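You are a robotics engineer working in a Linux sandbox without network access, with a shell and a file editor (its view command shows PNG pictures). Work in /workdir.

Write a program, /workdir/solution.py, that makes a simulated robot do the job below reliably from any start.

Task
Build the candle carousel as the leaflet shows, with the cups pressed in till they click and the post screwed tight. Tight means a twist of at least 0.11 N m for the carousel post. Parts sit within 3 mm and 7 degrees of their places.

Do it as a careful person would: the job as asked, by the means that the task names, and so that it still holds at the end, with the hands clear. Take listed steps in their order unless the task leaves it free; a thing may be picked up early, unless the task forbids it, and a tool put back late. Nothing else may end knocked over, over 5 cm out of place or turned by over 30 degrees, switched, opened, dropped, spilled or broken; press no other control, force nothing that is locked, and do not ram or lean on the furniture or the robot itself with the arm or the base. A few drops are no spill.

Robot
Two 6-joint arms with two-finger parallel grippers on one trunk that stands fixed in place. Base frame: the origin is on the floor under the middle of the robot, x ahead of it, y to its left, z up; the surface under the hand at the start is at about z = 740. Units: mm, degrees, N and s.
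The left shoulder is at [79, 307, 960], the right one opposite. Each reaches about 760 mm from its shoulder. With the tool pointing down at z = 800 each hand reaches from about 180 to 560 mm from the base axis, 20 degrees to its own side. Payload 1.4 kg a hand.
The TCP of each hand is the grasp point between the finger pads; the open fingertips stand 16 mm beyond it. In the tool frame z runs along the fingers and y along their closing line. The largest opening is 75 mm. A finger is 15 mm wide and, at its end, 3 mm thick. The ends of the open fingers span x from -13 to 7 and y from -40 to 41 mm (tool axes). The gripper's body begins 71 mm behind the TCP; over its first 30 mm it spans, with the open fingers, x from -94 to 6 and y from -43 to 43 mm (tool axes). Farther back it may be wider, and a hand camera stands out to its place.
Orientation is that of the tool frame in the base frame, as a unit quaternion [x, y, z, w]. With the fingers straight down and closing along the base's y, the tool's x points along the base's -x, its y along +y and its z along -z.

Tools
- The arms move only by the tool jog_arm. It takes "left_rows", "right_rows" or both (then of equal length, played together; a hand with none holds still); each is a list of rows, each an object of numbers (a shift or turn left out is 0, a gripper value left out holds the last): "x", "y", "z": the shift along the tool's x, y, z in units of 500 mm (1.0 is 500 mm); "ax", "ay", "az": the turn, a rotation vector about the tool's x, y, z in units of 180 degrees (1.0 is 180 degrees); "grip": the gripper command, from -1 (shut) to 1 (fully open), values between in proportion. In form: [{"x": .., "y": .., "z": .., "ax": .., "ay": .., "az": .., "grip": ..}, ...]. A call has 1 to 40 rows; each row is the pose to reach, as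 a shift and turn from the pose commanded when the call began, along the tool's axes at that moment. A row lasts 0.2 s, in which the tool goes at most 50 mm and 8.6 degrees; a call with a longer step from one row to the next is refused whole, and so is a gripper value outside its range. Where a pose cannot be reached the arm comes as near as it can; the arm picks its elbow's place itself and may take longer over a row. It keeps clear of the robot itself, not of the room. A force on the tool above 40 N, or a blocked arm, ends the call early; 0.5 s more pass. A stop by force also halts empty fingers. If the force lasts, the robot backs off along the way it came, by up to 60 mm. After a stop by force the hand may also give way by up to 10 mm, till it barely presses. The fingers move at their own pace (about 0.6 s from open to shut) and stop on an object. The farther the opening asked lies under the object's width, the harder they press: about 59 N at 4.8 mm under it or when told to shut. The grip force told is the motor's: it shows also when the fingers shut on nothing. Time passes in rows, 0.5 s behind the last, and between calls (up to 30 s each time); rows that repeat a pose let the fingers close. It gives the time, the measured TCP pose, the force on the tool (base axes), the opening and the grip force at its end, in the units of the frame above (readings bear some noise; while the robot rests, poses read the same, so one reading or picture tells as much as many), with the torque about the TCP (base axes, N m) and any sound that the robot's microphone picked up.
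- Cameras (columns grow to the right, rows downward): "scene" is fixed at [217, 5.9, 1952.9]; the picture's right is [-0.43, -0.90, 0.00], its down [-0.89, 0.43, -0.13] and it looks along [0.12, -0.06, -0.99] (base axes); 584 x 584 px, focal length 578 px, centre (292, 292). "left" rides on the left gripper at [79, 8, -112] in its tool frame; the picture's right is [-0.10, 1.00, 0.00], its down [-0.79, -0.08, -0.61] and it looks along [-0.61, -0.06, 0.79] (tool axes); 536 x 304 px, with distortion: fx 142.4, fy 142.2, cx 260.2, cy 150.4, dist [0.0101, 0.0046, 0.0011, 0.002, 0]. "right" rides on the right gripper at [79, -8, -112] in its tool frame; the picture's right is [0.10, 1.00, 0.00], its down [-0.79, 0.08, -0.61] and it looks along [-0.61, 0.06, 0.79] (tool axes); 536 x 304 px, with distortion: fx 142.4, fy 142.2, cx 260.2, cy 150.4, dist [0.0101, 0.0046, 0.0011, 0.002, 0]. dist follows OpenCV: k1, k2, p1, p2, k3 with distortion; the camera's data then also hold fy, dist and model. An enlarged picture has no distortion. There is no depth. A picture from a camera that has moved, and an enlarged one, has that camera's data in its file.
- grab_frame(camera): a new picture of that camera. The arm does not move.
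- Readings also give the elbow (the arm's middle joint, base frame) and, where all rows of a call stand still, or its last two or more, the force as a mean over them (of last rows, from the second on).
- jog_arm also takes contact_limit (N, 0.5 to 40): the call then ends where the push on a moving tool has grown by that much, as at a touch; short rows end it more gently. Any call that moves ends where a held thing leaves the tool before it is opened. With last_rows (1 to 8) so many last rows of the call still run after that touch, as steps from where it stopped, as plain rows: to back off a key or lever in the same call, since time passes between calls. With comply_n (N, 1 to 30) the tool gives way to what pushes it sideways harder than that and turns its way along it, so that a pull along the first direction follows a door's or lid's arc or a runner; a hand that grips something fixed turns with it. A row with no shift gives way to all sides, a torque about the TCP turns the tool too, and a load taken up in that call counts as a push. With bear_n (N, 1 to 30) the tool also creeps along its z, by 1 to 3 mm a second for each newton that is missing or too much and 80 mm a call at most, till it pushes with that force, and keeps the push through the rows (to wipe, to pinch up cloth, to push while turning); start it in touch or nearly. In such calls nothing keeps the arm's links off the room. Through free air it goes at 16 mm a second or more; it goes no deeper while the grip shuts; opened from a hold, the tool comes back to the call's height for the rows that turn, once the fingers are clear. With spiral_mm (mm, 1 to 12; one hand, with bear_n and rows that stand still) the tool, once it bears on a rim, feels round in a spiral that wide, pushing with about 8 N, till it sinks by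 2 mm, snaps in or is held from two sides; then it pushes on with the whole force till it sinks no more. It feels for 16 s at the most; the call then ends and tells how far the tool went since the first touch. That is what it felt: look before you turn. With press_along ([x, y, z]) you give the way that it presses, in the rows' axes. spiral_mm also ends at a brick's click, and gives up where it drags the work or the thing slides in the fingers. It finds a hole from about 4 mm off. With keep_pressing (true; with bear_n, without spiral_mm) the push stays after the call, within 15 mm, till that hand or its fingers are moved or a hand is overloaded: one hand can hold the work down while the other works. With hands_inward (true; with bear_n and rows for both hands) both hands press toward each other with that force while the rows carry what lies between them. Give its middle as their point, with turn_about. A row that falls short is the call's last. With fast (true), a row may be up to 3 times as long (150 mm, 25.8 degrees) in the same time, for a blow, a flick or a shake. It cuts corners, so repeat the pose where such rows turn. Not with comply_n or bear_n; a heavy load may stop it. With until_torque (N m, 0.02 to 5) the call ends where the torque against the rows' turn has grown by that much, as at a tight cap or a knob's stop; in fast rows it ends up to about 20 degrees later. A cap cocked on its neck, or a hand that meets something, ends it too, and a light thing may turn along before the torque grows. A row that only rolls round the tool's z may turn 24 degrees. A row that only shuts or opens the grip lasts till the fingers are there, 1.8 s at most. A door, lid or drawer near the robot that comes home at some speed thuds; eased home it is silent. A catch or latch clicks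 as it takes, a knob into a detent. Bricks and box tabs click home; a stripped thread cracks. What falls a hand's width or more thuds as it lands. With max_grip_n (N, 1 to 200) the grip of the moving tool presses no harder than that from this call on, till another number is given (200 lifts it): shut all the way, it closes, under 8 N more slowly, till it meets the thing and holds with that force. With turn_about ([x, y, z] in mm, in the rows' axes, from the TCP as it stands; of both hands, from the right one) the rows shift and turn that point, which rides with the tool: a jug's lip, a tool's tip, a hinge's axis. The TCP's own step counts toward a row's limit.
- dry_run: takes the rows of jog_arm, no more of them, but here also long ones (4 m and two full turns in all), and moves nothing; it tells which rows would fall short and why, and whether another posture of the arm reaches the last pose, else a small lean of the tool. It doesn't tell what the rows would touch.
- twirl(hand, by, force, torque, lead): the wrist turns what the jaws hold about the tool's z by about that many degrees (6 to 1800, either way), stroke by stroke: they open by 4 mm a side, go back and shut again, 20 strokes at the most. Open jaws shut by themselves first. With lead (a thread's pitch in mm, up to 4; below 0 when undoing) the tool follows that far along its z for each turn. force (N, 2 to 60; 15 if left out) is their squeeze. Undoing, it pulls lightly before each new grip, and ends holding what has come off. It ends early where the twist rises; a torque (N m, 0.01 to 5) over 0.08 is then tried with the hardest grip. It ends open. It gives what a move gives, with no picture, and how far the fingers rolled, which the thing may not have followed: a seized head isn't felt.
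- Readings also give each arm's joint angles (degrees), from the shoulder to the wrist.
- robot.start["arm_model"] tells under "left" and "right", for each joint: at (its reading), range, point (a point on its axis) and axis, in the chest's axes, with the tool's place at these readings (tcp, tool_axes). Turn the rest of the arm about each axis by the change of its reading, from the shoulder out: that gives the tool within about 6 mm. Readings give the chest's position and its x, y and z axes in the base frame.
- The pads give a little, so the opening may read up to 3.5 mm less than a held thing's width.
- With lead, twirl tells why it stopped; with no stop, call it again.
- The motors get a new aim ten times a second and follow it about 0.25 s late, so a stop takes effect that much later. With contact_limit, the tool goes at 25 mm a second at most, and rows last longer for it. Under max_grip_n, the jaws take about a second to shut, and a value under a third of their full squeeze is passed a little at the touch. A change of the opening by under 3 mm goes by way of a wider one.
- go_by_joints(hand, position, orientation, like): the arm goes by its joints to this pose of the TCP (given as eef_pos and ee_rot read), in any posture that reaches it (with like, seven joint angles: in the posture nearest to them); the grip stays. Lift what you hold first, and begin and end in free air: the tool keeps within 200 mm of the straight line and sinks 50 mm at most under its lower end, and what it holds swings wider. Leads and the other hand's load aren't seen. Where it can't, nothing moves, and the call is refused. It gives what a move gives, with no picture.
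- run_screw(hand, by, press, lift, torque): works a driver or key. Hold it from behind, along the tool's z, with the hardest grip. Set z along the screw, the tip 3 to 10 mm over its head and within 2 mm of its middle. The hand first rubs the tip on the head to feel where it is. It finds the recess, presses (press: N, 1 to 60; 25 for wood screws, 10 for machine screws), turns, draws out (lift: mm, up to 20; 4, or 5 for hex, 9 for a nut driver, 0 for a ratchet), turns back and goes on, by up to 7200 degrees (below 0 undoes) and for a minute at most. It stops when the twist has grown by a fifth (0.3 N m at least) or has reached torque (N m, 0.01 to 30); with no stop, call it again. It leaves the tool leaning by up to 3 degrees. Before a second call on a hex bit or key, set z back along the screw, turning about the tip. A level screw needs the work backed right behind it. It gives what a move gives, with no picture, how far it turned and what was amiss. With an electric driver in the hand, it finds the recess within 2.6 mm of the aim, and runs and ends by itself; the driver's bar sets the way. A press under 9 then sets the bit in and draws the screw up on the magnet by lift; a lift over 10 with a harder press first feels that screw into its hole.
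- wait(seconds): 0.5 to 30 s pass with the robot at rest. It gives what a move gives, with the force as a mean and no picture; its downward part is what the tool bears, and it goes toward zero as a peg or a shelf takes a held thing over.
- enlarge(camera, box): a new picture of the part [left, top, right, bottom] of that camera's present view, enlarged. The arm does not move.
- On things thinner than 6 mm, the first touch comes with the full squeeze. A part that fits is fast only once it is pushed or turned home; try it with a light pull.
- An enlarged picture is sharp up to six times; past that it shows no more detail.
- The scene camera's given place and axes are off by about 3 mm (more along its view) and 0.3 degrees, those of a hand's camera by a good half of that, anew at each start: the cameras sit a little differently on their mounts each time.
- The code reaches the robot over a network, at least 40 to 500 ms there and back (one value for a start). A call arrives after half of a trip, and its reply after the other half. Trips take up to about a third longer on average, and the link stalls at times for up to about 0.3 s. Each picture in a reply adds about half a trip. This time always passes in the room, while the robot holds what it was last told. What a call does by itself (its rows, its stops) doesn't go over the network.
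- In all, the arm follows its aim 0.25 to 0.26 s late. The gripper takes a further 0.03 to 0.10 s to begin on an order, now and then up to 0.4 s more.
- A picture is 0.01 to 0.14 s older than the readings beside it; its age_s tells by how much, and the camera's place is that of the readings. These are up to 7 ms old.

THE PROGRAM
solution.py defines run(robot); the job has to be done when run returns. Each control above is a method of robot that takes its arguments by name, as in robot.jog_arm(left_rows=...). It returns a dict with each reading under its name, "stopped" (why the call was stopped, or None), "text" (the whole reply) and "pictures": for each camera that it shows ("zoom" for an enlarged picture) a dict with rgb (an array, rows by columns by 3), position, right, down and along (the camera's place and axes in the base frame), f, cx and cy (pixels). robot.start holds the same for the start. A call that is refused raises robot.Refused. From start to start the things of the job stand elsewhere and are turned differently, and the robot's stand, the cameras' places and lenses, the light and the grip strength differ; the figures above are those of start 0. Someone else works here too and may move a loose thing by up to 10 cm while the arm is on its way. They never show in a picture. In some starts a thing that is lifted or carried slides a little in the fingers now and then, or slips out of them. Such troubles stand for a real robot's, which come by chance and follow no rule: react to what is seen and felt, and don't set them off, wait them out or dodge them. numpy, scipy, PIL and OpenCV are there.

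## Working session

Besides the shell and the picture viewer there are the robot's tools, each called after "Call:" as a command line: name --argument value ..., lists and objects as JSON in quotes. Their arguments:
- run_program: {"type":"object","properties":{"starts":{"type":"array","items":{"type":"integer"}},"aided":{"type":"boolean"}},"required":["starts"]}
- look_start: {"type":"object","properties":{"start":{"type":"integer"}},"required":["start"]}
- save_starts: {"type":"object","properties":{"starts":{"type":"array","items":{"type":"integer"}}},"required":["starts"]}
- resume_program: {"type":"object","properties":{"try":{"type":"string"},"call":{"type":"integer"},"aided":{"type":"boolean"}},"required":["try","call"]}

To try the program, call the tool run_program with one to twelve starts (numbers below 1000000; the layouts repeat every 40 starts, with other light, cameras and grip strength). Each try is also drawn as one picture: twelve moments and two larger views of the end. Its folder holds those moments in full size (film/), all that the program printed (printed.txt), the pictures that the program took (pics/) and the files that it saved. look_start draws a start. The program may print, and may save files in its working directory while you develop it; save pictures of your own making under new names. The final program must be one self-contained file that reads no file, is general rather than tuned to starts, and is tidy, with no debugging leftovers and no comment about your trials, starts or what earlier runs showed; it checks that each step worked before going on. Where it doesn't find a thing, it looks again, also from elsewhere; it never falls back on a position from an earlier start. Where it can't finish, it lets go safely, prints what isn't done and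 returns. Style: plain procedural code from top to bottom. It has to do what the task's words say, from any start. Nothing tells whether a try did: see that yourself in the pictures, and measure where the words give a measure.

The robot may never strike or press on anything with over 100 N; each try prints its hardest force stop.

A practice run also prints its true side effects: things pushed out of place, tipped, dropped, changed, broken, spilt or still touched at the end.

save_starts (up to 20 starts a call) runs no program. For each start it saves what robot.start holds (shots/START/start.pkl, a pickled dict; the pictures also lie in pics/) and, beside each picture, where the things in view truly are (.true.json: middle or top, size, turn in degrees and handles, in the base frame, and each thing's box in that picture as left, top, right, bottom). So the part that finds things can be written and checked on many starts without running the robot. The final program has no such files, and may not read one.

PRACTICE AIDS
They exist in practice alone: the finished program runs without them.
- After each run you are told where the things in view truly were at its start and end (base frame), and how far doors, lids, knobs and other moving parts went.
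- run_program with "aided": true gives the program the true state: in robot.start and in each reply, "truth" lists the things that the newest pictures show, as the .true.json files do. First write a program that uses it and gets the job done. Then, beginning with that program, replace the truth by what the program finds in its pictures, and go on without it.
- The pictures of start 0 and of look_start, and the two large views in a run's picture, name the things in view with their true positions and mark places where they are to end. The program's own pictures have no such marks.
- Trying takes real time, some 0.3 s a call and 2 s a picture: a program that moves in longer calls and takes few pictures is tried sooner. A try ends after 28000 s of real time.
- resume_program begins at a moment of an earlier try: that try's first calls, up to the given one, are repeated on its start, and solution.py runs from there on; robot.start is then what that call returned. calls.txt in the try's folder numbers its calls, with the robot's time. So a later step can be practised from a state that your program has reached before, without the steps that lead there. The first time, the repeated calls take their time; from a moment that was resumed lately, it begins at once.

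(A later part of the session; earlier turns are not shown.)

```bash
cd /workdir; cat src/1_geometry.py src/4_arm.py
```

```text
"""Build the candle carousel: post, four cups, four candles, hub and six vanes.

Poses are 4x4 matrices in the base frame; units are mm, degrees and N.
"""
import cv2
import numpy as np
from numpy.linalg import inv, norm
from scipy.optimize import least_squares
from scipy.sparse.csgraph import dijkstra
from scipy.spatial import ConvexHull
from scipy.spatial.transform import Rotation

TABLE = 740.0
HANDS = ("left", "right")
SIDE = {"left": 1.0, "right": -1.0}
X, Y, Z = 0, 1, 2

state = {}      # the robot, its last readings and what is known about each arm
things = []     # everything found on the table
dice = np.random.default_rng(0)


class Trouble(Exception):
    """A step did not work out."""


# ---------------------------------------------------------------- geometry

def shift(x=0.0, y=0.0, z=0.0):
    xyz = np.stack(np.broadcast_arrays(x, y, z), -1)
    pose = np.tile(np.eye(4), xyz.shape[:-1] + (1, 1))
    pose[..., :3, 3] = xyz
    return pose


def turn(axis, degrees):
    angle = np.radians(degrees)
    i, j = (axis + 1) % 3, (axis + 2) % 3
    pose = np.tile(np.eye(4), np.shape(angle) + (1, 1))
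    pose[..., i, i] = pose[..., j, j] = np.cos(angle)
    pose[..., j, i] = np.sin(angle)
    pose[..., i, j] = -np.sin(angle)
    return pose


def pose_of(rotation, position):
    pose = shift(*position)
    pose[:3, :3] = rotation
    return pose


def put(pose, points):
    """The points of a frame, seen from the frame in which its pose is given."""
    return np.asarray(points) @ np.swapaxes(pose[..., :3, :3], -1, -2) + pose[..., None, :3, 3]


def as_step(pose):
    """A pose as shift and rotation vector."""
    return np.r_[pose[:3, 3], Rotation.from_matrix(pose[:3, :3]).as_rotvec(degrees=True)]


def from_step(step):
    return pose_of(Rotation.from_rotvec(step[3:], degrees=True).as_matrix(), step[:3])


def yaw_of(pose):
    return np.degrees(np.arctan2(pose[..., 1, 0], pose[..., 0, 0]))


def tilt_of(pose):
    return np.degrees(np.arccos(np.clip(pose[..., 2, 2], -1, 1)))


def raised(tools, height):
    """Tool poses this far back on their way down, which is as steep as the gap between the fingers allows."""
    closing = tools[..., :3, Y]
    way = np.eye(3)[Z] - closing * closing[..., Z:]
    return shift(*np.moveaxis(way * height / (norm(way, axis=-1, keepdims=True) + 1e-9), -1, 0)) @ tools


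def wrap(degrees, period=360.0):
    return (degrees + period / 2) % period - period / 2


def grid(*axes):
    """All combinations of the given values, as one flat array for each."""
    return [a.ravel() for a in np.meshgrid(*axes, indexing="ij")]


# ---------------------------------------------------------------- kinematics

JOINT_LOW = np.array([-148.0, -88, 2, -88, 2, -118])
JOINT_HIGH = np.array([173.0, 118, 175, 88, 178, 118])
UPPER_ARM, FOREARM, ELBOW_OFFSET, WRIST = 264.0, 245.0, 60.0, 74.0
FLANGE = shift(166.3, 0, -44) @ turn(Y, 90)


def arm_root(hand):
    return shift(60, 300 * SIDE[hand], 960) @ shift(*state[hand]["root"])


def links(hand, joints):
    """The frames of upper arm, forearm, wrist and tool."""
    s = SIDE[hand]
    q = np.moveaxis(np.asarray(joints, float), -1, 0)
    upper = arm_root(hand) @ turn(Z, -s * q[0]) @ shift(20) @ turn(Y, q[1])
    fore = upper @ shift(z=UPPER_ARM) @ turn(Y, q[2] - 90)
    wrist = fore @ shift(FOREARM, 0, ELBOW_OFFSET) @ turn(Y, q[3])
    tool = wrist @ shift(WRIST) @ turn(Z, s * (q[4] - 90)) @ turn(X, -s * q[5]) @ FLANGE
    return upper, fore, wrist, tool


def pointing(azimuth, lean):
    """The tool turned this way about the vertical, its fingers leaning forward from straight down."""
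    return turn(Z, azimuth) @ turn(Y, 180 - lean)


def tool_at(hand, joints):
    return links(hand, joints)[3]


def joints_for(hand, tool):
    """Joint angles for tool poses; NaN where the arm is too short."""
    s = SIDE[hand]
    centre = inv(arm_root(hand)) @ tool @ inv(FLANGE)
    bearing = np.degrees(np.arctan2(centre[..., 1, 3], centre[..., 0, 3]))
    m = turn(Z, -bearing) @ centre
    pitch = np.arctan2(-m[..., 2, 0], m[..., 0, 0])
    out = m[..., 0, 3] - 20 - WRIST * np.cos(pitch)
    up = m[..., 2, 3] + WRIST * np.sin(pitch)
    fore = np.hypot(FOREARM, ELBOW_OFFSET)
    cosine = (out ** 2 + up ** 2 - UPPER_ARM ** 2 - fore ** 2) / (2 * UPPER_ARM * fore)
    bend = np.arccos(np.where(abs(cosine) < 1, cosine, np.nan))
    shoulder = np.arctan2(out, up) - np.arctan2(fore * np.sin(bend), UPPER_ARM + fore * np.cos(bend))
    elbow = bend + np.arctan2(ELBOW_OFFSET, FOREARM)
    swing = np.arcsin(np.clip(m[..., 1, 0], -1, 1))
    roll = np.arctan2(-m[..., 1, 2], m[..., 1, 1])
    return np.degrees(np.stack([-s * np.radians(bearing), shoulder, elbow, pitch - shoulder - elbow + np.pi / 2,
                                np.pi / 2 + s * swing, -s * roll], -1))


# ---------------------------------------------------------------- moving an arm

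FRICTION = np.array([0.13, 0.25, 0.2, 0.2, 0.17, 0.2])      # how far each joint stays behind its command
STIFFNESS = np.array([80.0, 80, 80, 11, 10, 10])            # N m per radian
ARM_FLEX = 0.2                                              # mm per N that the readings do not show
FULL_OPENING = 75.0


def call(control, **arguments):
    state["reading"] = getattr(state["robot"], control)(**arguments)
    state["clicked"] |= any(sound in state["reading"]["text"].partition("heard:")[2] for sound in ("snap", "click"))
    return state["reading"]


def joints_of(hand):
    return np.delete(state["reading"][hand + "_joint angles"], 2) + state[hand]["offsets"]


def tool_of(hand):
    return tool_at(hand, joints_of(hand))


def opening_of(hand):
    return state["reading"][hand + "_grip_width"]


def row_of(pose):
    step = as_step(pose)
    return dict(zip(("x", "y", "z", "ax", "ay", "az"), map(float, np.r_[step[:3] / 500, step[3:] / 180])))


def subdivide(hand, path, millimetres, degrees):
    """Cut a path of joint angles into steps in which the tool goes no farther than this."""
    fine = [np.asarray(path[0])]
    for start, end in zip(path, path[1:]):
        tools = tool_at(hand, np.linspace(start, end, 9))
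        steps = inv(tools[:-1]) @ tools[1:]
        angles = Rotation.from_matrix(steps[:, :3, :3]).magnitude()
        count = 8 * max(norm(steps[:, :3, 3], axis=1).max() / millimetres, np.degrees(angles.max()) / degrees)
        fine += list(np.linspace(start, end, int(count) + 2)[1:])
    return np.array(fine)


def give(hand, joints, force):
    """How far the soft joints must be sent beyond a posture, to press straight down with the fingertips."""
    nudged = tool_at(hand, joints[..., None, :] + np.vstack([np.zeros(6), np.eye(6) * 0.01]))
    heights = put(nudged, [(0, 0, 10)])[..., 0, 2] / 1000
    return np.degrees(force * (heights[..., :1] - heights[..., 1:]) / np.radians(0.01) / STIFFNESS)


def aim_of(hand):
    """The posture that the next move starts from: in free air the measured one, in touch the one last aimed at."""
    return joints_of(hand) if state[hand]["force"] is None else state[hand]["aim"]


def follow(hand, path, pace=35.0, force=None, **options):
    """Drive through these joint angles, making up for the joints' friction; in touch, press down with a force."""
    arm = state[hand]
    path = subdivide(hand, [aim_of(hand), *path], pace, min(6.5, pace))
    pushes = give(hand, path, force or 0.0)
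    ramp = int(np.ceil(abs((force or 0.0) - (arm["force"] or 0.0)) / 2))
    pushes = np.vstack([np.linspace(arm["push"], pushes[0], ramp + 1), pushes[1:]])
    path = np.vstack([np.tile(path[0], (ramp, 1)), path])
    for first in range(0, len(path) - 1, 36):
        origin = inv(tool_at(hand, path[first] - arm["offsets"] + arm["slack"] + arm["push"]))
        rows = []
        for k in range(first + 1, min(first + 37, len(path))):
            slack = np.clip(arm["slack"] + 3 * (path[k] - path[k - 1]), -FRICTION, FRICTION)
            rows.append(row_of(origin @ tool_at(hand, path[k] - arm["offsets"] + slack + pushes[k])))
            arm.update(aim=path[k], slack=slack, push=pushes[k], force=force)
        if call("jog_arm", **{hand + "_rows": rows + rows[-1:]}, **options)["stopped"]:
            arm.update(slack=np.zeros(6), push=np.zeros(6), force=None)
            return state["reading"]["stopped"]
    return None


def line_to(hand, goal):
    """The joint angles along a straight move of the tool."""
    start = tool_at(hand, aim_of(hand))
    step = as_step(inv(start) @ goal)
    count = int(max(norm(step[:3]) / 8, norm(step[3:]) / 4)) + 1
    return joints_for(hand, np.array([start @ from_step(step * (k + 1) / count) for k in range(count)]))


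def reachable(hand, joints):
    if not np.all(joint_room(hand, joints) > 0):
        raise Trouble(f"the work is out of the {hand} arm's reach")
    return joints


def drive(hand, path, pace, force=None):
    stopped = follow(hand, path, pace, force)
    if stopped:
        raise Trouble(f"the {hand} arm was stopped: {stopped}")


def move(hand, goal, pace=12.0, force=None):
    drive(hand, reachable(hand, line_to(hand, goal)), pace, force)


def settle(hand, goal, within, blocked=6.0):
    """Move straight, then correct by the readings; if the hand stays far behind, something is in its way."""
    for _ in range(3):
        move(hand, goal)
        miss = norm((tool_of(hand) - goal)[:3, 3] * [1, 1, 0.6])
        if miss > blocked:
            state[hand]["force"] = 0.0
            relax(hand)
            raise Trouble(f"something is in the way of the {hand} hand")
        if miss < within:
            return


def relax(hand):
    """Take the push off the hand, leaving it where it has got to."""
    if state[hand]["force"] is not None:
        follow(hand, [joints_of(hand)], 12.0)


def set_fingers(hand, opening, squeeze=200):
    grip = float(np.clip(2 * opening / FULL_OPENING - 1, -1, 1))
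    call("jog_arm", **{hand + "_rows": [dict(grip=grip)]}, max_grip_n=squeeze)
    return opening_of(hand)


# ---------------------------------------------------------------- keeping clear

SHELF_MARGIN = 12.0     # how far the arm's own control keeps from the front of the shelf that carries the arms
SHELF = MODELS["shelf"] = make_model(
    [(slab((-80, 160 + SHELF_MARGIN), (-430, 430), (812, 877)), "dark"), (lathe((45, 877), (45, 1500), count=12), "dark")]
    + [(lathe((58, 877), (58, 1015), count=12) + [60, y, 0], "dark") for y in (-300, 300)], step=30)
FOREARM_BALLS = np.array([(0, 0, 0, 48)] + [(x, 0, ELBOW_OFFSET, 42) for x in (20, 70, 120, 170, 210)], float)
WRIST_BALLS = np.array([(0, -22, 0, 44), (0, 22, 0, 44), (25, 0, 55, 46), (WRIST, 0, 55, 40), (WRIST, 0, 0, 40)]
                       + [(WRIST + x, y, 80, 22) for x, y, _ in ring(19, count=6)], float)
BODY_BALLS = np.array([(x, y, -80, 16) for x in (-72, -44, -16) for y in (-33, -11, 11, 33)]
                      + [(x, y, z, 7.5) for x in (-88, -1) for y in np.linspace(-39, 39, 8) for z in (-64, -78)]
                      + [(-78, y, -100, 16) for y in (-10, 10)] + [(-44, 0, z, 33) for z in (-110, -138)], float)
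CAMERA_BALLS = np.array([(x, 0, -122, 6) for x in range(-5, 70, 12)] + [(86, 0, -122, 11)], float)


def finger_balls(opening):
    """Balls (x, y, z, radius) that fill the fingers, in the tool frame."""
    balls = []
    for z in (14.8, 12.5, 10, 7, 4, 0, -4, -9, -15, -22, -30, -40, -50, -60):
        back = np.interp(z, (-57, -45, -12, 14, 16), (-90, -64, -30, -8, -6))
        inner, outer = np.interp(z, (-60, -12, 14), (2.3, 0.7, 0.25)), np.interp(z, (-60, -12, 15), (27, 7.4, 2.7))
        radius = (outer - inner) / 2
        for x in np.linspace(back + radius, 6.3 - radius, 2 + int((6.3 - back - 2 * radius) / max(4, 1.7 * radius))):
            balls += [(x, side * (opening / 2 + inner + radius), z, radius) for side in (-1, 1)]
    return np.array(balls)


def hand_balls(hand, opening):
    """The whole hand, thickened the more the farther from the fingertips."""
    balls = np.vstack([finger_balls(opening), BODY_BALLS, CAMERA_BALLS + [0, 8 * SIDE[hand], 0, 0]])
    balls[:, 3] += np.interp(norm(balls[:, :3] - [0, 0, 14], axis=1), (0, 60, 160), (0, 1.8, 10))
    return balls


def part_balls(kind, in_hand):
    points = MODELS[kind]["point"]
    points = put(in_hand, points[np.unique(np.round(points / 5), axis=0, return_index=True)[1]])
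    return np.c_[points, np.ones(len(points))]


def centres_of(frames, balls):
    """Where the balls' centres lie with each of the frames; the array runs over frames, axes and balls."""
    return (frames[..., :3, :].reshape(-1, 4) @ np.c_[balls[:, :3], np.ones(len(balls))].T).reshape(-1, 3, len(balls))


def arm_balls(hand, joints, carried):
    """Centres and radii of the balls that fill forearm, wrist and what the wrist carries."""
    _, fore, wrist, tool = links(hand, joints)
    groups = (fore, FOREARM_BALLS), (wrist, WRIST_BALLS), (tool, carried)
    return np.concatenate([centres_of(*group) for group in groups], 2), np.concatenate([balls[:, 3] for _, balls in groups])


def model_gaps(centres, radii, obstacles, far=25.0):
    """For each set of balls, its gap to the nearest of the obstacles (model, pose), as far as this matters."""
    gaps = np.full(len(centres), float(far))
    lows, highs = centres - (radii + far), centres + (radii + far)
    set_low, set_high, ball_low, ball_high = lows.min(2), highs.max(2), lows.min(0).T, highs.max(0).T
    for model, pose in obstacles:
        for (corners, _), planes in zip(model["solids"], model["planes"]):
            corners = put(pose, corners)
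            low, high = corners.min(0), corners.max(0)
            balls = np.flatnonzero(np.all((ball_high > low) & (ball_low < high), 1))
            if len(balls):
                sets = np.flatnonzero(np.all((set_high > low) & (set_low < high), 1))
                near = abs(centres[sets][:, :, balls] - (low + high)[:, None] / 2) - (high - low)[:, None] / 2
                row, ball = np.nonzero(near.max(1) < radii[balls] + far)
                row, ball, planes = sets[row], balls[ball], planes @ inv(pose)
                np.minimum.at(gaps, row, np.max(planes[:, :3] @ centres[row, :, ball].T + planes[:, 3:], 0) - radii[ball])
    return gaps


def placed(some_things):
    return [(MODELS[thing["kind"]], thing["pose"]) for thing in some_things]


def other_hand(hand):
    return HANDS[1 - HANDS.index(hand)]


def parked(hand):
    return joints_for(hand, shift(300, 390 * SIDE[hand], 1060) @ pointing(20 * SIDE[hand], 20))


def gaps_at(hand, joints, carried, around, other_joints=None, far=25.0):
    """For each posture, the arm's gap to things, wall and robot, and its height over the table."""
    centres, radii = arm_balls(hand, joints, carried)
    heights = np.min(centres[:, Z] - radii, 1) - state["floor"]
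    shelf = model_gaps(centres, radii, [(SHELF, np.eye(4))], far)
    gaps = np.min([model_gaps(centres, radii, placed(around), far), np.maximum(shelf, shelf / 5),
                   state["wall"] - np.max(centres[:, Y] + radii, 1)], 0)
    centres, radii = centres[:, :, radii > 14], radii[radii > 14]
    other = other_hand(hand)
    other_joints = parked(other) if other_joints is None else other_joints
    other_centres, other_radii = arm_balls(other, other_joints, hand_balls(other, FULL_OPENING))
    low, high = (centres - radii).min(2), (centres + radii).max(2)
    for centre, radius in zip(other_centres[0].T[other_radii > 14], other_radii[other_radii > 14] + 30):
        sets = np.flatnonzero(np.maximum(low - centre, centre - high).max(1) < radius + far)
        gaps[sets] = np.minimum(gaps[sets], np.min(norm(centres[sets] - centre[:, None], axis=1) - radii, 1) - radius)
    upper = links(hand, joints)[0]
    own = centres[:, :, len(FOREARM_BALLS):] - upper[:, :3, 3:]
    own -= upper[:, :3, 2:3] * np.clip(np.sum(own * upper[:, :3, 2:3], 1, keepdims=True), 0, UPPER_ARM)
    gaps = np.minimum(gaps, np.min(norm(own, axis=1) - radii[len(FOREARM_BALLS):], 1) - 45)
    return np.c_[gaps, heights]


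def carried_by(hand):
    arm = state[hand]
    load = [part_balls(rider["kind"], arm["in hand"] @ inv(arm["load"]["pose"]) @ rider["pose"])
            for rider in (with_riders(arm["load"]) if arm["load"] else [])]
    return np.vstack([hand_balls(hand, opening_of(hand))] + load)


def joint_room(hand, joints):
    """How many degrees a posture is from the nearest joint limit or the stretched elbow."""
    told = joints - state[hand]["offsets"]
    room = np.minimum(told - JOINT_LOW, JOINT_HIGH - told).min(-1)
    return np.nan_to_num(np.minimum(room, 0.55 * (told[..., 2] - 27)), nan=-1.0)


def route(hand, goal):
    """A path of joint angles through free air to the goal posture; where none has wide gaps, narrower ones will do."""
    start, carried, around = joints_of(hand), carried_by(hand), apart_from(state[hand]["load"])
    ends, other_joints = np.array([start, goal]), joints_of(other_hand(hand))
    end_tools, end_gaps = tool_at(hand, ends), gaps_at(hand, ends, carried, around, other_joints)

    def clear(joints, caution=1.0):
        """Close to an end that is tight itself, less is asked for."""
        away = np.maximum(norm(tool_at(hand, joints)[:, None, :3, 3] - end_tools[:, :3, 3], axis=2) - 12, 0)
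        wanted = np.min(end_gaps - 1.5 / caution + caution * away[..., None] * [0.12, 0.4], 1)
        wanted = np.minimum(wanted, caution * np.array([16, 60]))
        return np.all(gaps_at(hand, joints, carried, around, other_joints, 17) >= wanted, 1)

    if clear(subdivide(hand, ends, 8, 3)).all():
        return [goal]
    sideways = shift(*np.vstack([np.zeros(3), ring(50, count=6)]).T)[:, None, None]
    rises = sideways @ shift(z=np.array([10.0, 30, 60, 110, 170, 240]))[:, None] @ end_tools
    backs = end_tools @ shift(z=-np.array([30.0, 70, 130]))[:, None]
    nodes = np.vstack([joints_for(hand, rises[0]).reshape(-1, 6), joints_for(hand, backs).reshape(-1, 6)])
    for count, scatter, caution in ((40, 10, 1), (120, 18, 1), (150, 14, 0.6), (300, 25, 0.35)):
        between = start + dice.uniform(-0.1, 1.1, (count, 1)) * (goal - start)
        nodes = np.vstack([nodes, between + dice.normal([0, -scatter, -scatter / 2, 0, 0, 0], scatter, (count, 6))])
        nodes = np.vstack([nodes, joints_for(hand, rises[1:]).reshape(-1, 6)]) if count == 120 else nodes
        points = nodes[joint_room(hand, nodes) > 2]
        points = np.vstack([ends, points[clear(points, caution)] if len(points) else points])
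        lengths = norm((points[:, None] - points) * [1, 1, 0.8, 0.5, 0.5, 0.4], axis=2) + 5
        lengths += lengths ** 2 / (200 * caution ** 2) * (count > 40)
        checked = set()
        while len(checked) < 2 * count:
            before = dijkstra(lengths, indices=0, return_predecessors=True)[1]
            if before[1] < 0:
                break
            chain = [1]
            while chain[0] != 0:
                chain.insert(0, before[chain[0]])
            for edge in zip(chain, chain[1:]):
                if edge not in checked:
                    checked.add(edge)
                    if not clear(subdivide(hand, points[list(edge)], 8, 3), caution).all():
                        lengths[edge] = lengths[edge[::-1]] = np.inf
                        break
            else:
                log('route', count, len(chain)) if count > 40 else 0  # DEV
                return list(points[chain[1:]])
    raise Trouble(f"no free way for the {hand} arm")


def travel(hand, goal):
    """Take the arm through free air to the goal posture."""
    drive(hand, route(hand, reachable(hand, goal)), 35.0 if state[hand]["load"] is None else 25.0)


def park(hand):
    if norm(joints_of(hand) - parked(hand)) > 12:
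        travel(hand, parked(hand))
```

```bash
cd /workdir; cat src/5_survey.py
```

```text
# ---------------------------------------------------------------- finding the things

def resting(height, pitch=0.0, roll=0.0):
    return shift(z=TABLE + height) @ turn(Y, pitch) @ turn(X, roll)


ALL_ROUND = np.arange(0.0, 360, 12)
# How each kind can lie on the table, the likeliest way first, and the turns that look different.
RESTING = {
    "base": [(resting(BASE_HEIGHT), np.arange(0.0, 90, 7.5))],
    "full rack": [(resting(0), np.arange(0.0, 360, 6))],
    "candle rack": [(resting(0), np.arange(0.0, 360, 6))],
    "vane rack": [(resting(0), np.arange(0.0, 180, 4))],
    "hub": [(resting(17), np.arange(0.0, 60, 7.5)), (resting(26.4, 143), ALL_ROUND[::2])],
    "cup": [(resting(12), [0]), (resting(16, 180), [0]), (resting(13.3, 45.5), ALL_ROUND[::2]),
            (resting(16.1, 116), ALL_ROUND[::2])],
    "candle": [(resting(6.5, 90), ALL_ROUND), (resting(0), [0])],
    "post": [(resting(10, 90), np.arange(0.0, 360, 6)), (resting(0), [0])],
    "vane": [(resting(*way), ALL_ROUND) for way in ((6.2, -4.2, -76.9), (7, -8.3, 90), (18.5, 6.7, 144.5), (26, 0, 0),
                                                    (11.5, 11, 10), (12, -20, -35), (22, 15, -70), (7, -8.3, -90))],
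}
# The colour that gives each kind away, its height, its least area, how far it may lie from the middle,
# and how well the model must fit for a find.
CLUES = {"base": ("brown", 20, 7000, 45, 0.5), "hub": ("brown", 20, 1500, 25, 0.55), "cup": ("brass", 15, 150, 18, 0.55),
         "candle": ("red", 8, 150, 25, 0.68), "post": ("wood", 10, 1000, 50, 0.68), "vane": ("steel", 15, 130, 32, 0.7),
         **dict.fromkeys(("full rack", "candle rack", "vane rack"), ("wood", 25, 2500, 90, 0.55))}
TOPS = {"base": 0, "hub": 0, "vane rack": 25.6, "candle rack": 27.6}     # what a part may have fallen onto
GOOD_FIT = 0.5      # enough where a thing is expected


def corners_of(thing):
    return put(thing["pose"], MODELS[thing["kind"]]["corners"])


def resting_ways(kind, picture, place, around, reach):
    """How a thing that shows near a place may lie: only vanes and what has fallen lie in more than one way."""
    if kind not in state["fallen"]:
        return RESTING[kind] if kind == "vane" else RESTING[kind][:1]
    levels = [TABLE]
    for thing in around:
        if thing["kind"] in TOPS:
            level = thing["pose"][2, 3] + TOPS[thing["kind"]]
            spot = on_level(picture, project(picture, [place])[0], level)
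            levels += [level] if model_gaps(spot[None, :, None], np.zeros(1), placed([thing]), reach)[0] < reach else []
    return [(shift(z=level - TABLE) @ rest, yaws) for level in levels for rest, yaws in RESTING[kind]]


def mistaken(kind, pose, picture, around):
    """Whether a find is only another part of its kind that sits in its rack or in the carousel."""
    middle = put(pose, [MODELS[kind]["middle"]])
    pixel, slack = tuple(project(picture, middle)[0]), 10 / pixel_size(picture, middle[0])
    outlines = [cv2.convexHull(project(picture, corners_of(thing)).astype(np.float32))
                for thing in around if thing["kind"] == kind and thing["on"]]
    return any(cv2.pointPolygonTest(outline, pixel, True) > -slack for outline in outlines)


def shows_bore(pose, picture):
    """Whether what passes for the flat end of a cup's peg is darker than the flange round it, and so is the bore."""
    def lightness(*profile):
        pixels = project(picture, put(pose, lathe(*profile)))[None].astype(np.float32) - 0.5
        return cv2.remap(picture["lab"][..., 0], pixels, None, cv2.INTER_LINEAR)

    eye = put(inv(pose), [picture["eye"][:3, 3]])[0]
    end, flange = lightness((2, -12), (4, -12), (5.2, -12), (6.2, -12)), lightness((14, -3), (16, -3))
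    return eye[Z] < -0.65 * norm(eye) and np.percentile(end, 10) < 0.87 * np.median(flange)


def look_alikes(kind, pose, quality, turns):
    """What else a fair fit may be: a disc turned otherwise, a rod slid along, the candles' rack slid or turned round."""
    if kind in ("base", "hub") and tilt_of(pose) < 15 and 0.3 < quality < 0.85:
        return pose @ turns
    if kind in ("post", "candle") and tilt_of(pose) > 50 and 0.2 < quality < 0.85:
        return pose @ shift(z=MODELS[kind]["radius"] * np.linspace(-1.2, 1.2, 17))
    if kind == "full rack" and 0.2 < quality:
        return [pose @ turn(Z, flip) @ shift(x) for flip, x in zip(*grid((0, 180), np.arange(-120, 121, 20)))]
    return []


def recognise(kind, picture, place, around, reach=None, ways=None):
    """The pose and quality of the best fitting thing of this kind near a place."""
    model, best = MODELS[kind], (None, 0.0)
    for rank, (rest, yaws) in enumerate(ways or resting_ways(kind, picture, place, around, 20)):
        turns = turn(Z, np.array(yaws, float))
        middles = put(turns @ rest, [model["middle"]])[:, 0]
        poses = shift(*(on_level(picture, project(picture, [place])[0], middles[0, 2]) - middles).T) @ turns @ rest
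        loose = (3, 1.5, 1.5) if tilt_of(rest) < 1 and kind != "base" else (8, 6, 6)
        spread, search = (15, 15, *loose, 15), 2.5 + model["radius"] / 12
        for guess in match(model, poses, picture, reach or CLUES[kind][3], around)[:2]:
            pose, quality = fit(model, guess, picture, spread, search, around)
            if len(alike := look_alikes(kind, pose, quality, turns)):
                pose, quality = best_fit(model, alike, picture, spread, search / (1 + (kind in ("base", "hub"))), around)
            if kind == "cup" and shows_bore(pose, picture):
                flipped = fit(model, pose @ turn(X, 180), picture, spread, search, around)
                pose, quality = flipped if flipped[1] > quality - 0.25 else (pose, quality)
            if quality - 0.05 * (rank > 0) > best[1] and not mistaken(kind, pose, picture, around):
                best = pose, quality - 0.05 * (rank > 0)
        if best[1] > 0.85:
            break
    return best


def collect(kind, count, pictures):
    """Add things of one kind that the pictures show, the best seen first, till there are this many."""
    colour, height, area, _, sure = CLUES[kind]
    clues = [(pixels, place, picture) for picture in pictures for pixels, place in patches(picture, colour, height, area)]
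    found = []
    for _, place, picture in sorted(clues, key=lambda clue: -clue[0])[:40]:
        if all(norm(place - seen) > 22 or merit < 0.55 for merit, _, seen in found):
            pose, quality = recognise(kind, picture, place, things)
            if quality > sure:
                found.append((quality - 0.25 * pixel_size(picture, place), pose, place))
    model = MODELS[kind]
    for _, pose, _ in sorted(found, key=lambda entry: -entry[0]):
        middle = put(pose, [model["middle"]])[0]
        apart = all(norm(middle - middle_of(thing)) > 25 for thing in all_of(kind))
        if apart and len(all_of(kind)) < count:
            add_thing(kind, pose)
    return len(all_of(kind)) == count


def screened(thing, eyes):
    """For each of the eyes, the share of a thing that the robot or other things hide."""
    points = MODELS[thing["kind"]]["point"]
    points = put(thing["pose"], points[np.linspace(0, len(points) - 1, 11).astype(int)])
    near = [other for other in apart_from(thing) if norm((middle_of(other) - middle_of(thing))[:2]) < 220]
    return np.mean(np.any([behind(planes @ inv(pose), eyes[:, None], points, 3.0)
                           for model, pose in placed(near) + [(SHELF, np.eye(4))] for planes in model["planes"]], 0), 1)


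def viewpoint(hand, point, distance, unlike=(), slant=0.0, thing=None):
    """The cost and posture for seeing a point from above at this slant, and otherwise than from the given postures."""
    bearing = np.degrees(np.arctan2(*(point - arm_root(hand)[:3, 3])[1::-1]))
    swing, tilt, off_axis, farther = grid(np.arange(-90, 91, 22.5), np.arange(-40, 69, 6), (10, 17, 24),
                                          (1, 1.1, 1.25, 1.45, 1.7, 2.2, 3))
    tools = pointing(bearing + swing, tilt)
    sight = (tools @ turn(Y, -off_axis))[:, :3, 2]
    eyes = point - sight * (distance * farther)[:, None]
    tools[:, :3, 3] = eyes - put(tools, [state[hand]["mount"][:3, 3]])[:, 0]
    joints = joints_for(hand, tools)
    angle = np.degrees(np.arccos(-sight[:, 2]))
    cost = abs(angle - slant) + lack(50, angle) ** 2 / 4 + 50 * (farther - 1) + 0.15 * abs(swing) + 0.2 * off_axis
    for posture in unlike:
        cost += 80 * np.exp(-(norm(joints - posture, axis=1) / 70) ** 2)
    usable, best = np.flatnonzero(joint_room(hand, joints) > 4), (np.inf, np.full(6, np.nan))
    for some in np.array_split(usable[np.argsort(cost[usable])], 1 + len(usable) // 100):
        if len(some) and cost[some[0]] < best[0]:
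            gaps = gaps_at(hand, joints[some], carried_by(hand), apart_from(state[hand]["load"]))
            total = np.where(np.all(gaps > [20, 60 if state["floor"] == TABLE else 0], 1), cost[some], np.inf)
            total += 150 * screened(thing, eyes[some]) if thing else 0
            best = (total.min(), joints[some[total.argmin()]]) if total.min() < best[0] else best
    return best


def go_to(hand, joints):
    park(other_hand(hand))
    travel(hand, joints)
    return joints


def look_at(hand, point, distance, unlike=()):
    return go_to(hand, viewpoint(hand, point, distance, unlike)[1])


def table_pictures(round_number):
    """Pictures that cover the table; each round looks from other places."""
    pictures = []
    for hand in HANDS:
        for x in (230, 400, 570):
            spot = np.array([x, 280 * SIDE[hand], TABLE]) + (dice.uniform(-70, 70, 3) * [1, 1.5, 0] if round_number else 0)
            seen = state.setdefault(("seen from", hand, x), [])
            seen.append(look_at(hand, spot, 340, seen[-2:]))
            pictures += [snap(hand, spot + slab((-110, 160), ys, [0])) for ys in ((-400, 30), (-30, 400))]
    return pictures


def map_table(pictures):
    """Find the table's edges, the wall beside it and the leaflet on it, from where the table's colour shows."""
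    xs, ys = np.arange(60.0, 1040, 4), np.arange(-900.0, 800, 4)
    cells = np.column_stack(grid(xs, ys, [TABLE]))
    blue = np.zeros((len(xs), len(ys)), np.float32)
    for picture in pictures:
        pixels = project(picture, cells).reshape(len(xs), len(ys), 2).astype(np.float32)
        blue = np.maximum(blue, cv2.remap(picture["shares"]["table"] * (1 - picture["hidden"]), pixels, None,
                                          cv2.INTER_LINEAR))
    across, along = ys[(blue > 0.6).sum(0) > 35], xs[(blue > 0.6).sum(1) > 50]
    state["table"] = np.array([[min(along.min(), 170), across.min()], [along.max() + 100, across.max()]])
    state["table seen"] = np.array([[along.min(), across.min()], [along.max(), across.max()]])
    state["wall"] = across.max() + 100
    foot = np.ones((21, 121), np.float32)
    foot[10:, 8:-8] = -1
    best = []
    for yaw in np.arange(-12.0, 13, 2):
        canvas = cv2.warpAffine(np.pad(foot, ((15, 15), (0, 0))), cv2.getRotationMatrix2D((60, 25), yaw, 1), (121, 51))
        _, score, _, (column, row) = cv2.minMaxLoc(cv2.matchTemplate(blue - 0.5, canvas, cv2.TM_CCORR)[100:])
        best.append((score, xs[100 + row + 25] - 6, ys[column + 60], yaw))
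    _, x, y, yaw = max(best)
    add_thing("leaflet", shift(x, y, TABLE) @ turn(Z, yaw))


def find_all(wanted, pictures):
    """Collect the wanted numbers of things; while some are missing, look again from elsewhere."""
    for round_number in range(1, 5):
        if all([len(all_of(kind)) == count or collect(kind, count, pictures) for kind, count in wanted.items()]):
            return True
        if round_number < 4:
            pictures += table_pictures(round_number)
            pictures += [snap("scene", slab((x, x + 330), (y, y + 330), [TABLE])) for x in (150, 450)
                         for y in (-690, -380, -70, 240)] if round_number == 2 else []
    return False


# ---------------------------------------------------------------- calibration

def set_up(robot):
    state.clear()
    things.clear()
    state.update(robot=robot, reading=robot.start, wall=560.0, sightings=[], fallen=set(),
                 clicked=False, table=np.array([[90.0, -850], [1000, 700]]))
    state.update({"carried for": [], "hub turns": 0, "step": None, "part": None, "last trouble": "not all parts were found"})
    for hand in HANDS:
        arm = state[hand] = dict(offsets=np.zeros(6), root=np.zeros(3), slack=np.zeros(6), push=np.zeros(6), force=None,
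                                 load=None, top=None, barred=[])
        arm["mount"] = arm["told mount"] = inv(tool_of(hand)) @ camera_pose(robot.start["pictures"][hand])


def calibrate_camera(hand):
    """Find where the camera really sits on the hand, from how it sees the fingertips."""
    picture = snap(hand, put(tool_of(hand), slab((-30, 6), (-48, 48), (-20, 16))))
    picture["screens"] = []
    model = make_model(finger_solids(opening_of(hand))[:2], step=0.8)
    guesses = picture["tool"] @ shift(*grid((-2.5, 2.5), (-2.5, 2.5), [0]))
    pose, quality = best_fit(model, guesses, picture, (3, 3, 3, 0.02, 0.02, 0.02), 4, prior=picture["tool"])
    if quality > 0.4:
        state[hand]["mount"] = inv(pose) @ picture["eye"]
    return quality > 0.4


def solve_offsets(base):
    """Choose the offsets of the arms' joints and roots so that all sightings agree on a base that lies level.

    Someone may have moved the base between two sightings; that is assumed if it explains them far better.
    """
    hands, joints, seen = map(np.array, zip(*state["sightings"]))

    def sighted(values):
        tools = np.empty_like(seen)
        for hand, own in zip(HANDS, values[:18].reshape(2, 9)):
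            tools[hands == hand] = shift(*own[6:] - state[hand]["root"]) @ tool_at(hand, joints[hands == hand] + own[:6])
        return tools @ seen

    def bases(values):
        x, y, yaw = values[18:].reshape(2, 3).T
        return shift(x, y, TABLE + BASE_HEIGHT) @ turn(Z, yaw)

    def errors(values, unmoved):
        error = inv(bases(values))[(np.arange(len(seen)) >= unmoved).astype(int)] @ sighted(values)
        error = error @ turn(Z, -90 * np.round(yaw_of(error) / 90))
        steps = np.c_[error[:, :3, 3], Rotation.from_matrix(error[:, :3, :3]).as_rotvec(degrees=True)]
        return np.r_[3 * np.arcsinh(steps / [3, 3, 3, 1, 1, 1.3]).ravel(),
                     values[:18] / np.tile([1.5, 2, 2, 3, 3, 3, 6, 6, 5], 2)]

    start = np.ravel([np.r_[state[hand]["offsets"], state[hand]["root"]] for hand in HANDS])
    solutions = []
    for unmoved in range(len(seen)):
        ends = sighted(start)[[0, unmoved]]
        solution = least_squares(errors, np.r_[start, np.c_[ends[:, :2, 3], yaw_of(ends)].ravel()], args=(unmoved,),
                                 ftol=1e-4)
        solutions.append((solution.cost + 25 * (unmoved > 0), solution.x))
    values = min(solutions, key=lambda entry: entry[0])[1]
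    log('costs', np.array([cost for cost, _ in solutions]).round())  # DEV
    for hand, own in zip(HANDS, values[:18].reshape(2, 9)):
        state[hand].update(offsets=own[:6], root=own[6:])
    base["pose"] = bases(values)[1]


def calibrate_arm(hand, base, distances):
    """Look at the base from several sides and distances, and correct the joints' readings by it."""
    postures = [joints + state[hand]["offsets"] for side, joints, _ in state["sightings"] if side == hand]
    before, reach = len(postures), 20 if postures else 50
    sighted = 0
    for distance in distances * 2 + [340] * 2:
        postures.append(look_at(hand, base["pose"][:3, 3], max(distance, 3 * reach), postures))
        picture = snap(hand, corners_of(base), reach)
        pose, quality = recognise("base", picture, middle_of(base), others(base), reach + 25)
        if quality > 0.7:
            pose, quality = fit(MODELS["base"], pose, picture, (30, 30, 30, 10, 10, 10), 2, others(base))
            state["sightings"].append((hand, picture["joints"], inv(picture["tool"]) @ pose))
            solve_offsets(base)
            sighted, reach = sighted + 1, 15
        else:
            reach = 40 if look_for(base, 130, True) else 110
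        if sighted == len(distances):
            return
    if before + sighted < 2:
        raise Trouble(f"the {hand} camera does not see the base well enough")


def survey():
    """Calibrate both arms and find everything on the table."""
    things.clear()
    state["floor"] = TABLE + 232
    for hand in HANDS:
        follow(hand, [joints_of(hand) - [0, 10, 0, 0, 0, 0]])
    for hand in HANDS:
        park(hand)
    for hand in HANDS:
        set_fingers(hand, FULL_OPENING)
        for x in (400, 300, 500):
            look_at(hand, np.array([x, 100 * SIDE[hand], TABLE]), 400)
            if calibrate_camera(hand):
                break
        else:
            raise Trouble(f"the {hand} camera does not see the fingers")
    if not find_all({"base": 1}, [snap("right", slab((280, 680), (-300, 200), [TABLE]))]):
        raise Trouble("the base was not found")
    base = all_of("base")[0]
    base["done"] = True
    for hand, distances in (("right", [340, 340, 400]), ("left", [340, 340, 400, 340]), ("right", [340])):
        calibrate_arm(hand, base, distances)
    state["floor"] = TABLE + 212
    pictures = table_pictures(0)
    map_table(pictures)
    find_all({"full rack": 1, "vane rack": 1, "hub": 1, "cup": 4, "vane": 6}, pictures)
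    if not all_of("full rack"):
        raise Trouble("the rack with the candles was not found")
    rack = all_of("full rack")[0]
    rack["kind"] = "candle rack"
    for kind, seat in [("post", RACKED_POST)] + [("candle", seat) for seat in RACKED_CANDLES]:
        add_thing(kind, rack["pose"] @ seat, rack)
    state["floor"] = TABLE
    for hand in HANDS[::-1]:
        calibrate_arm(hand, base, [220, 220, 260])
```

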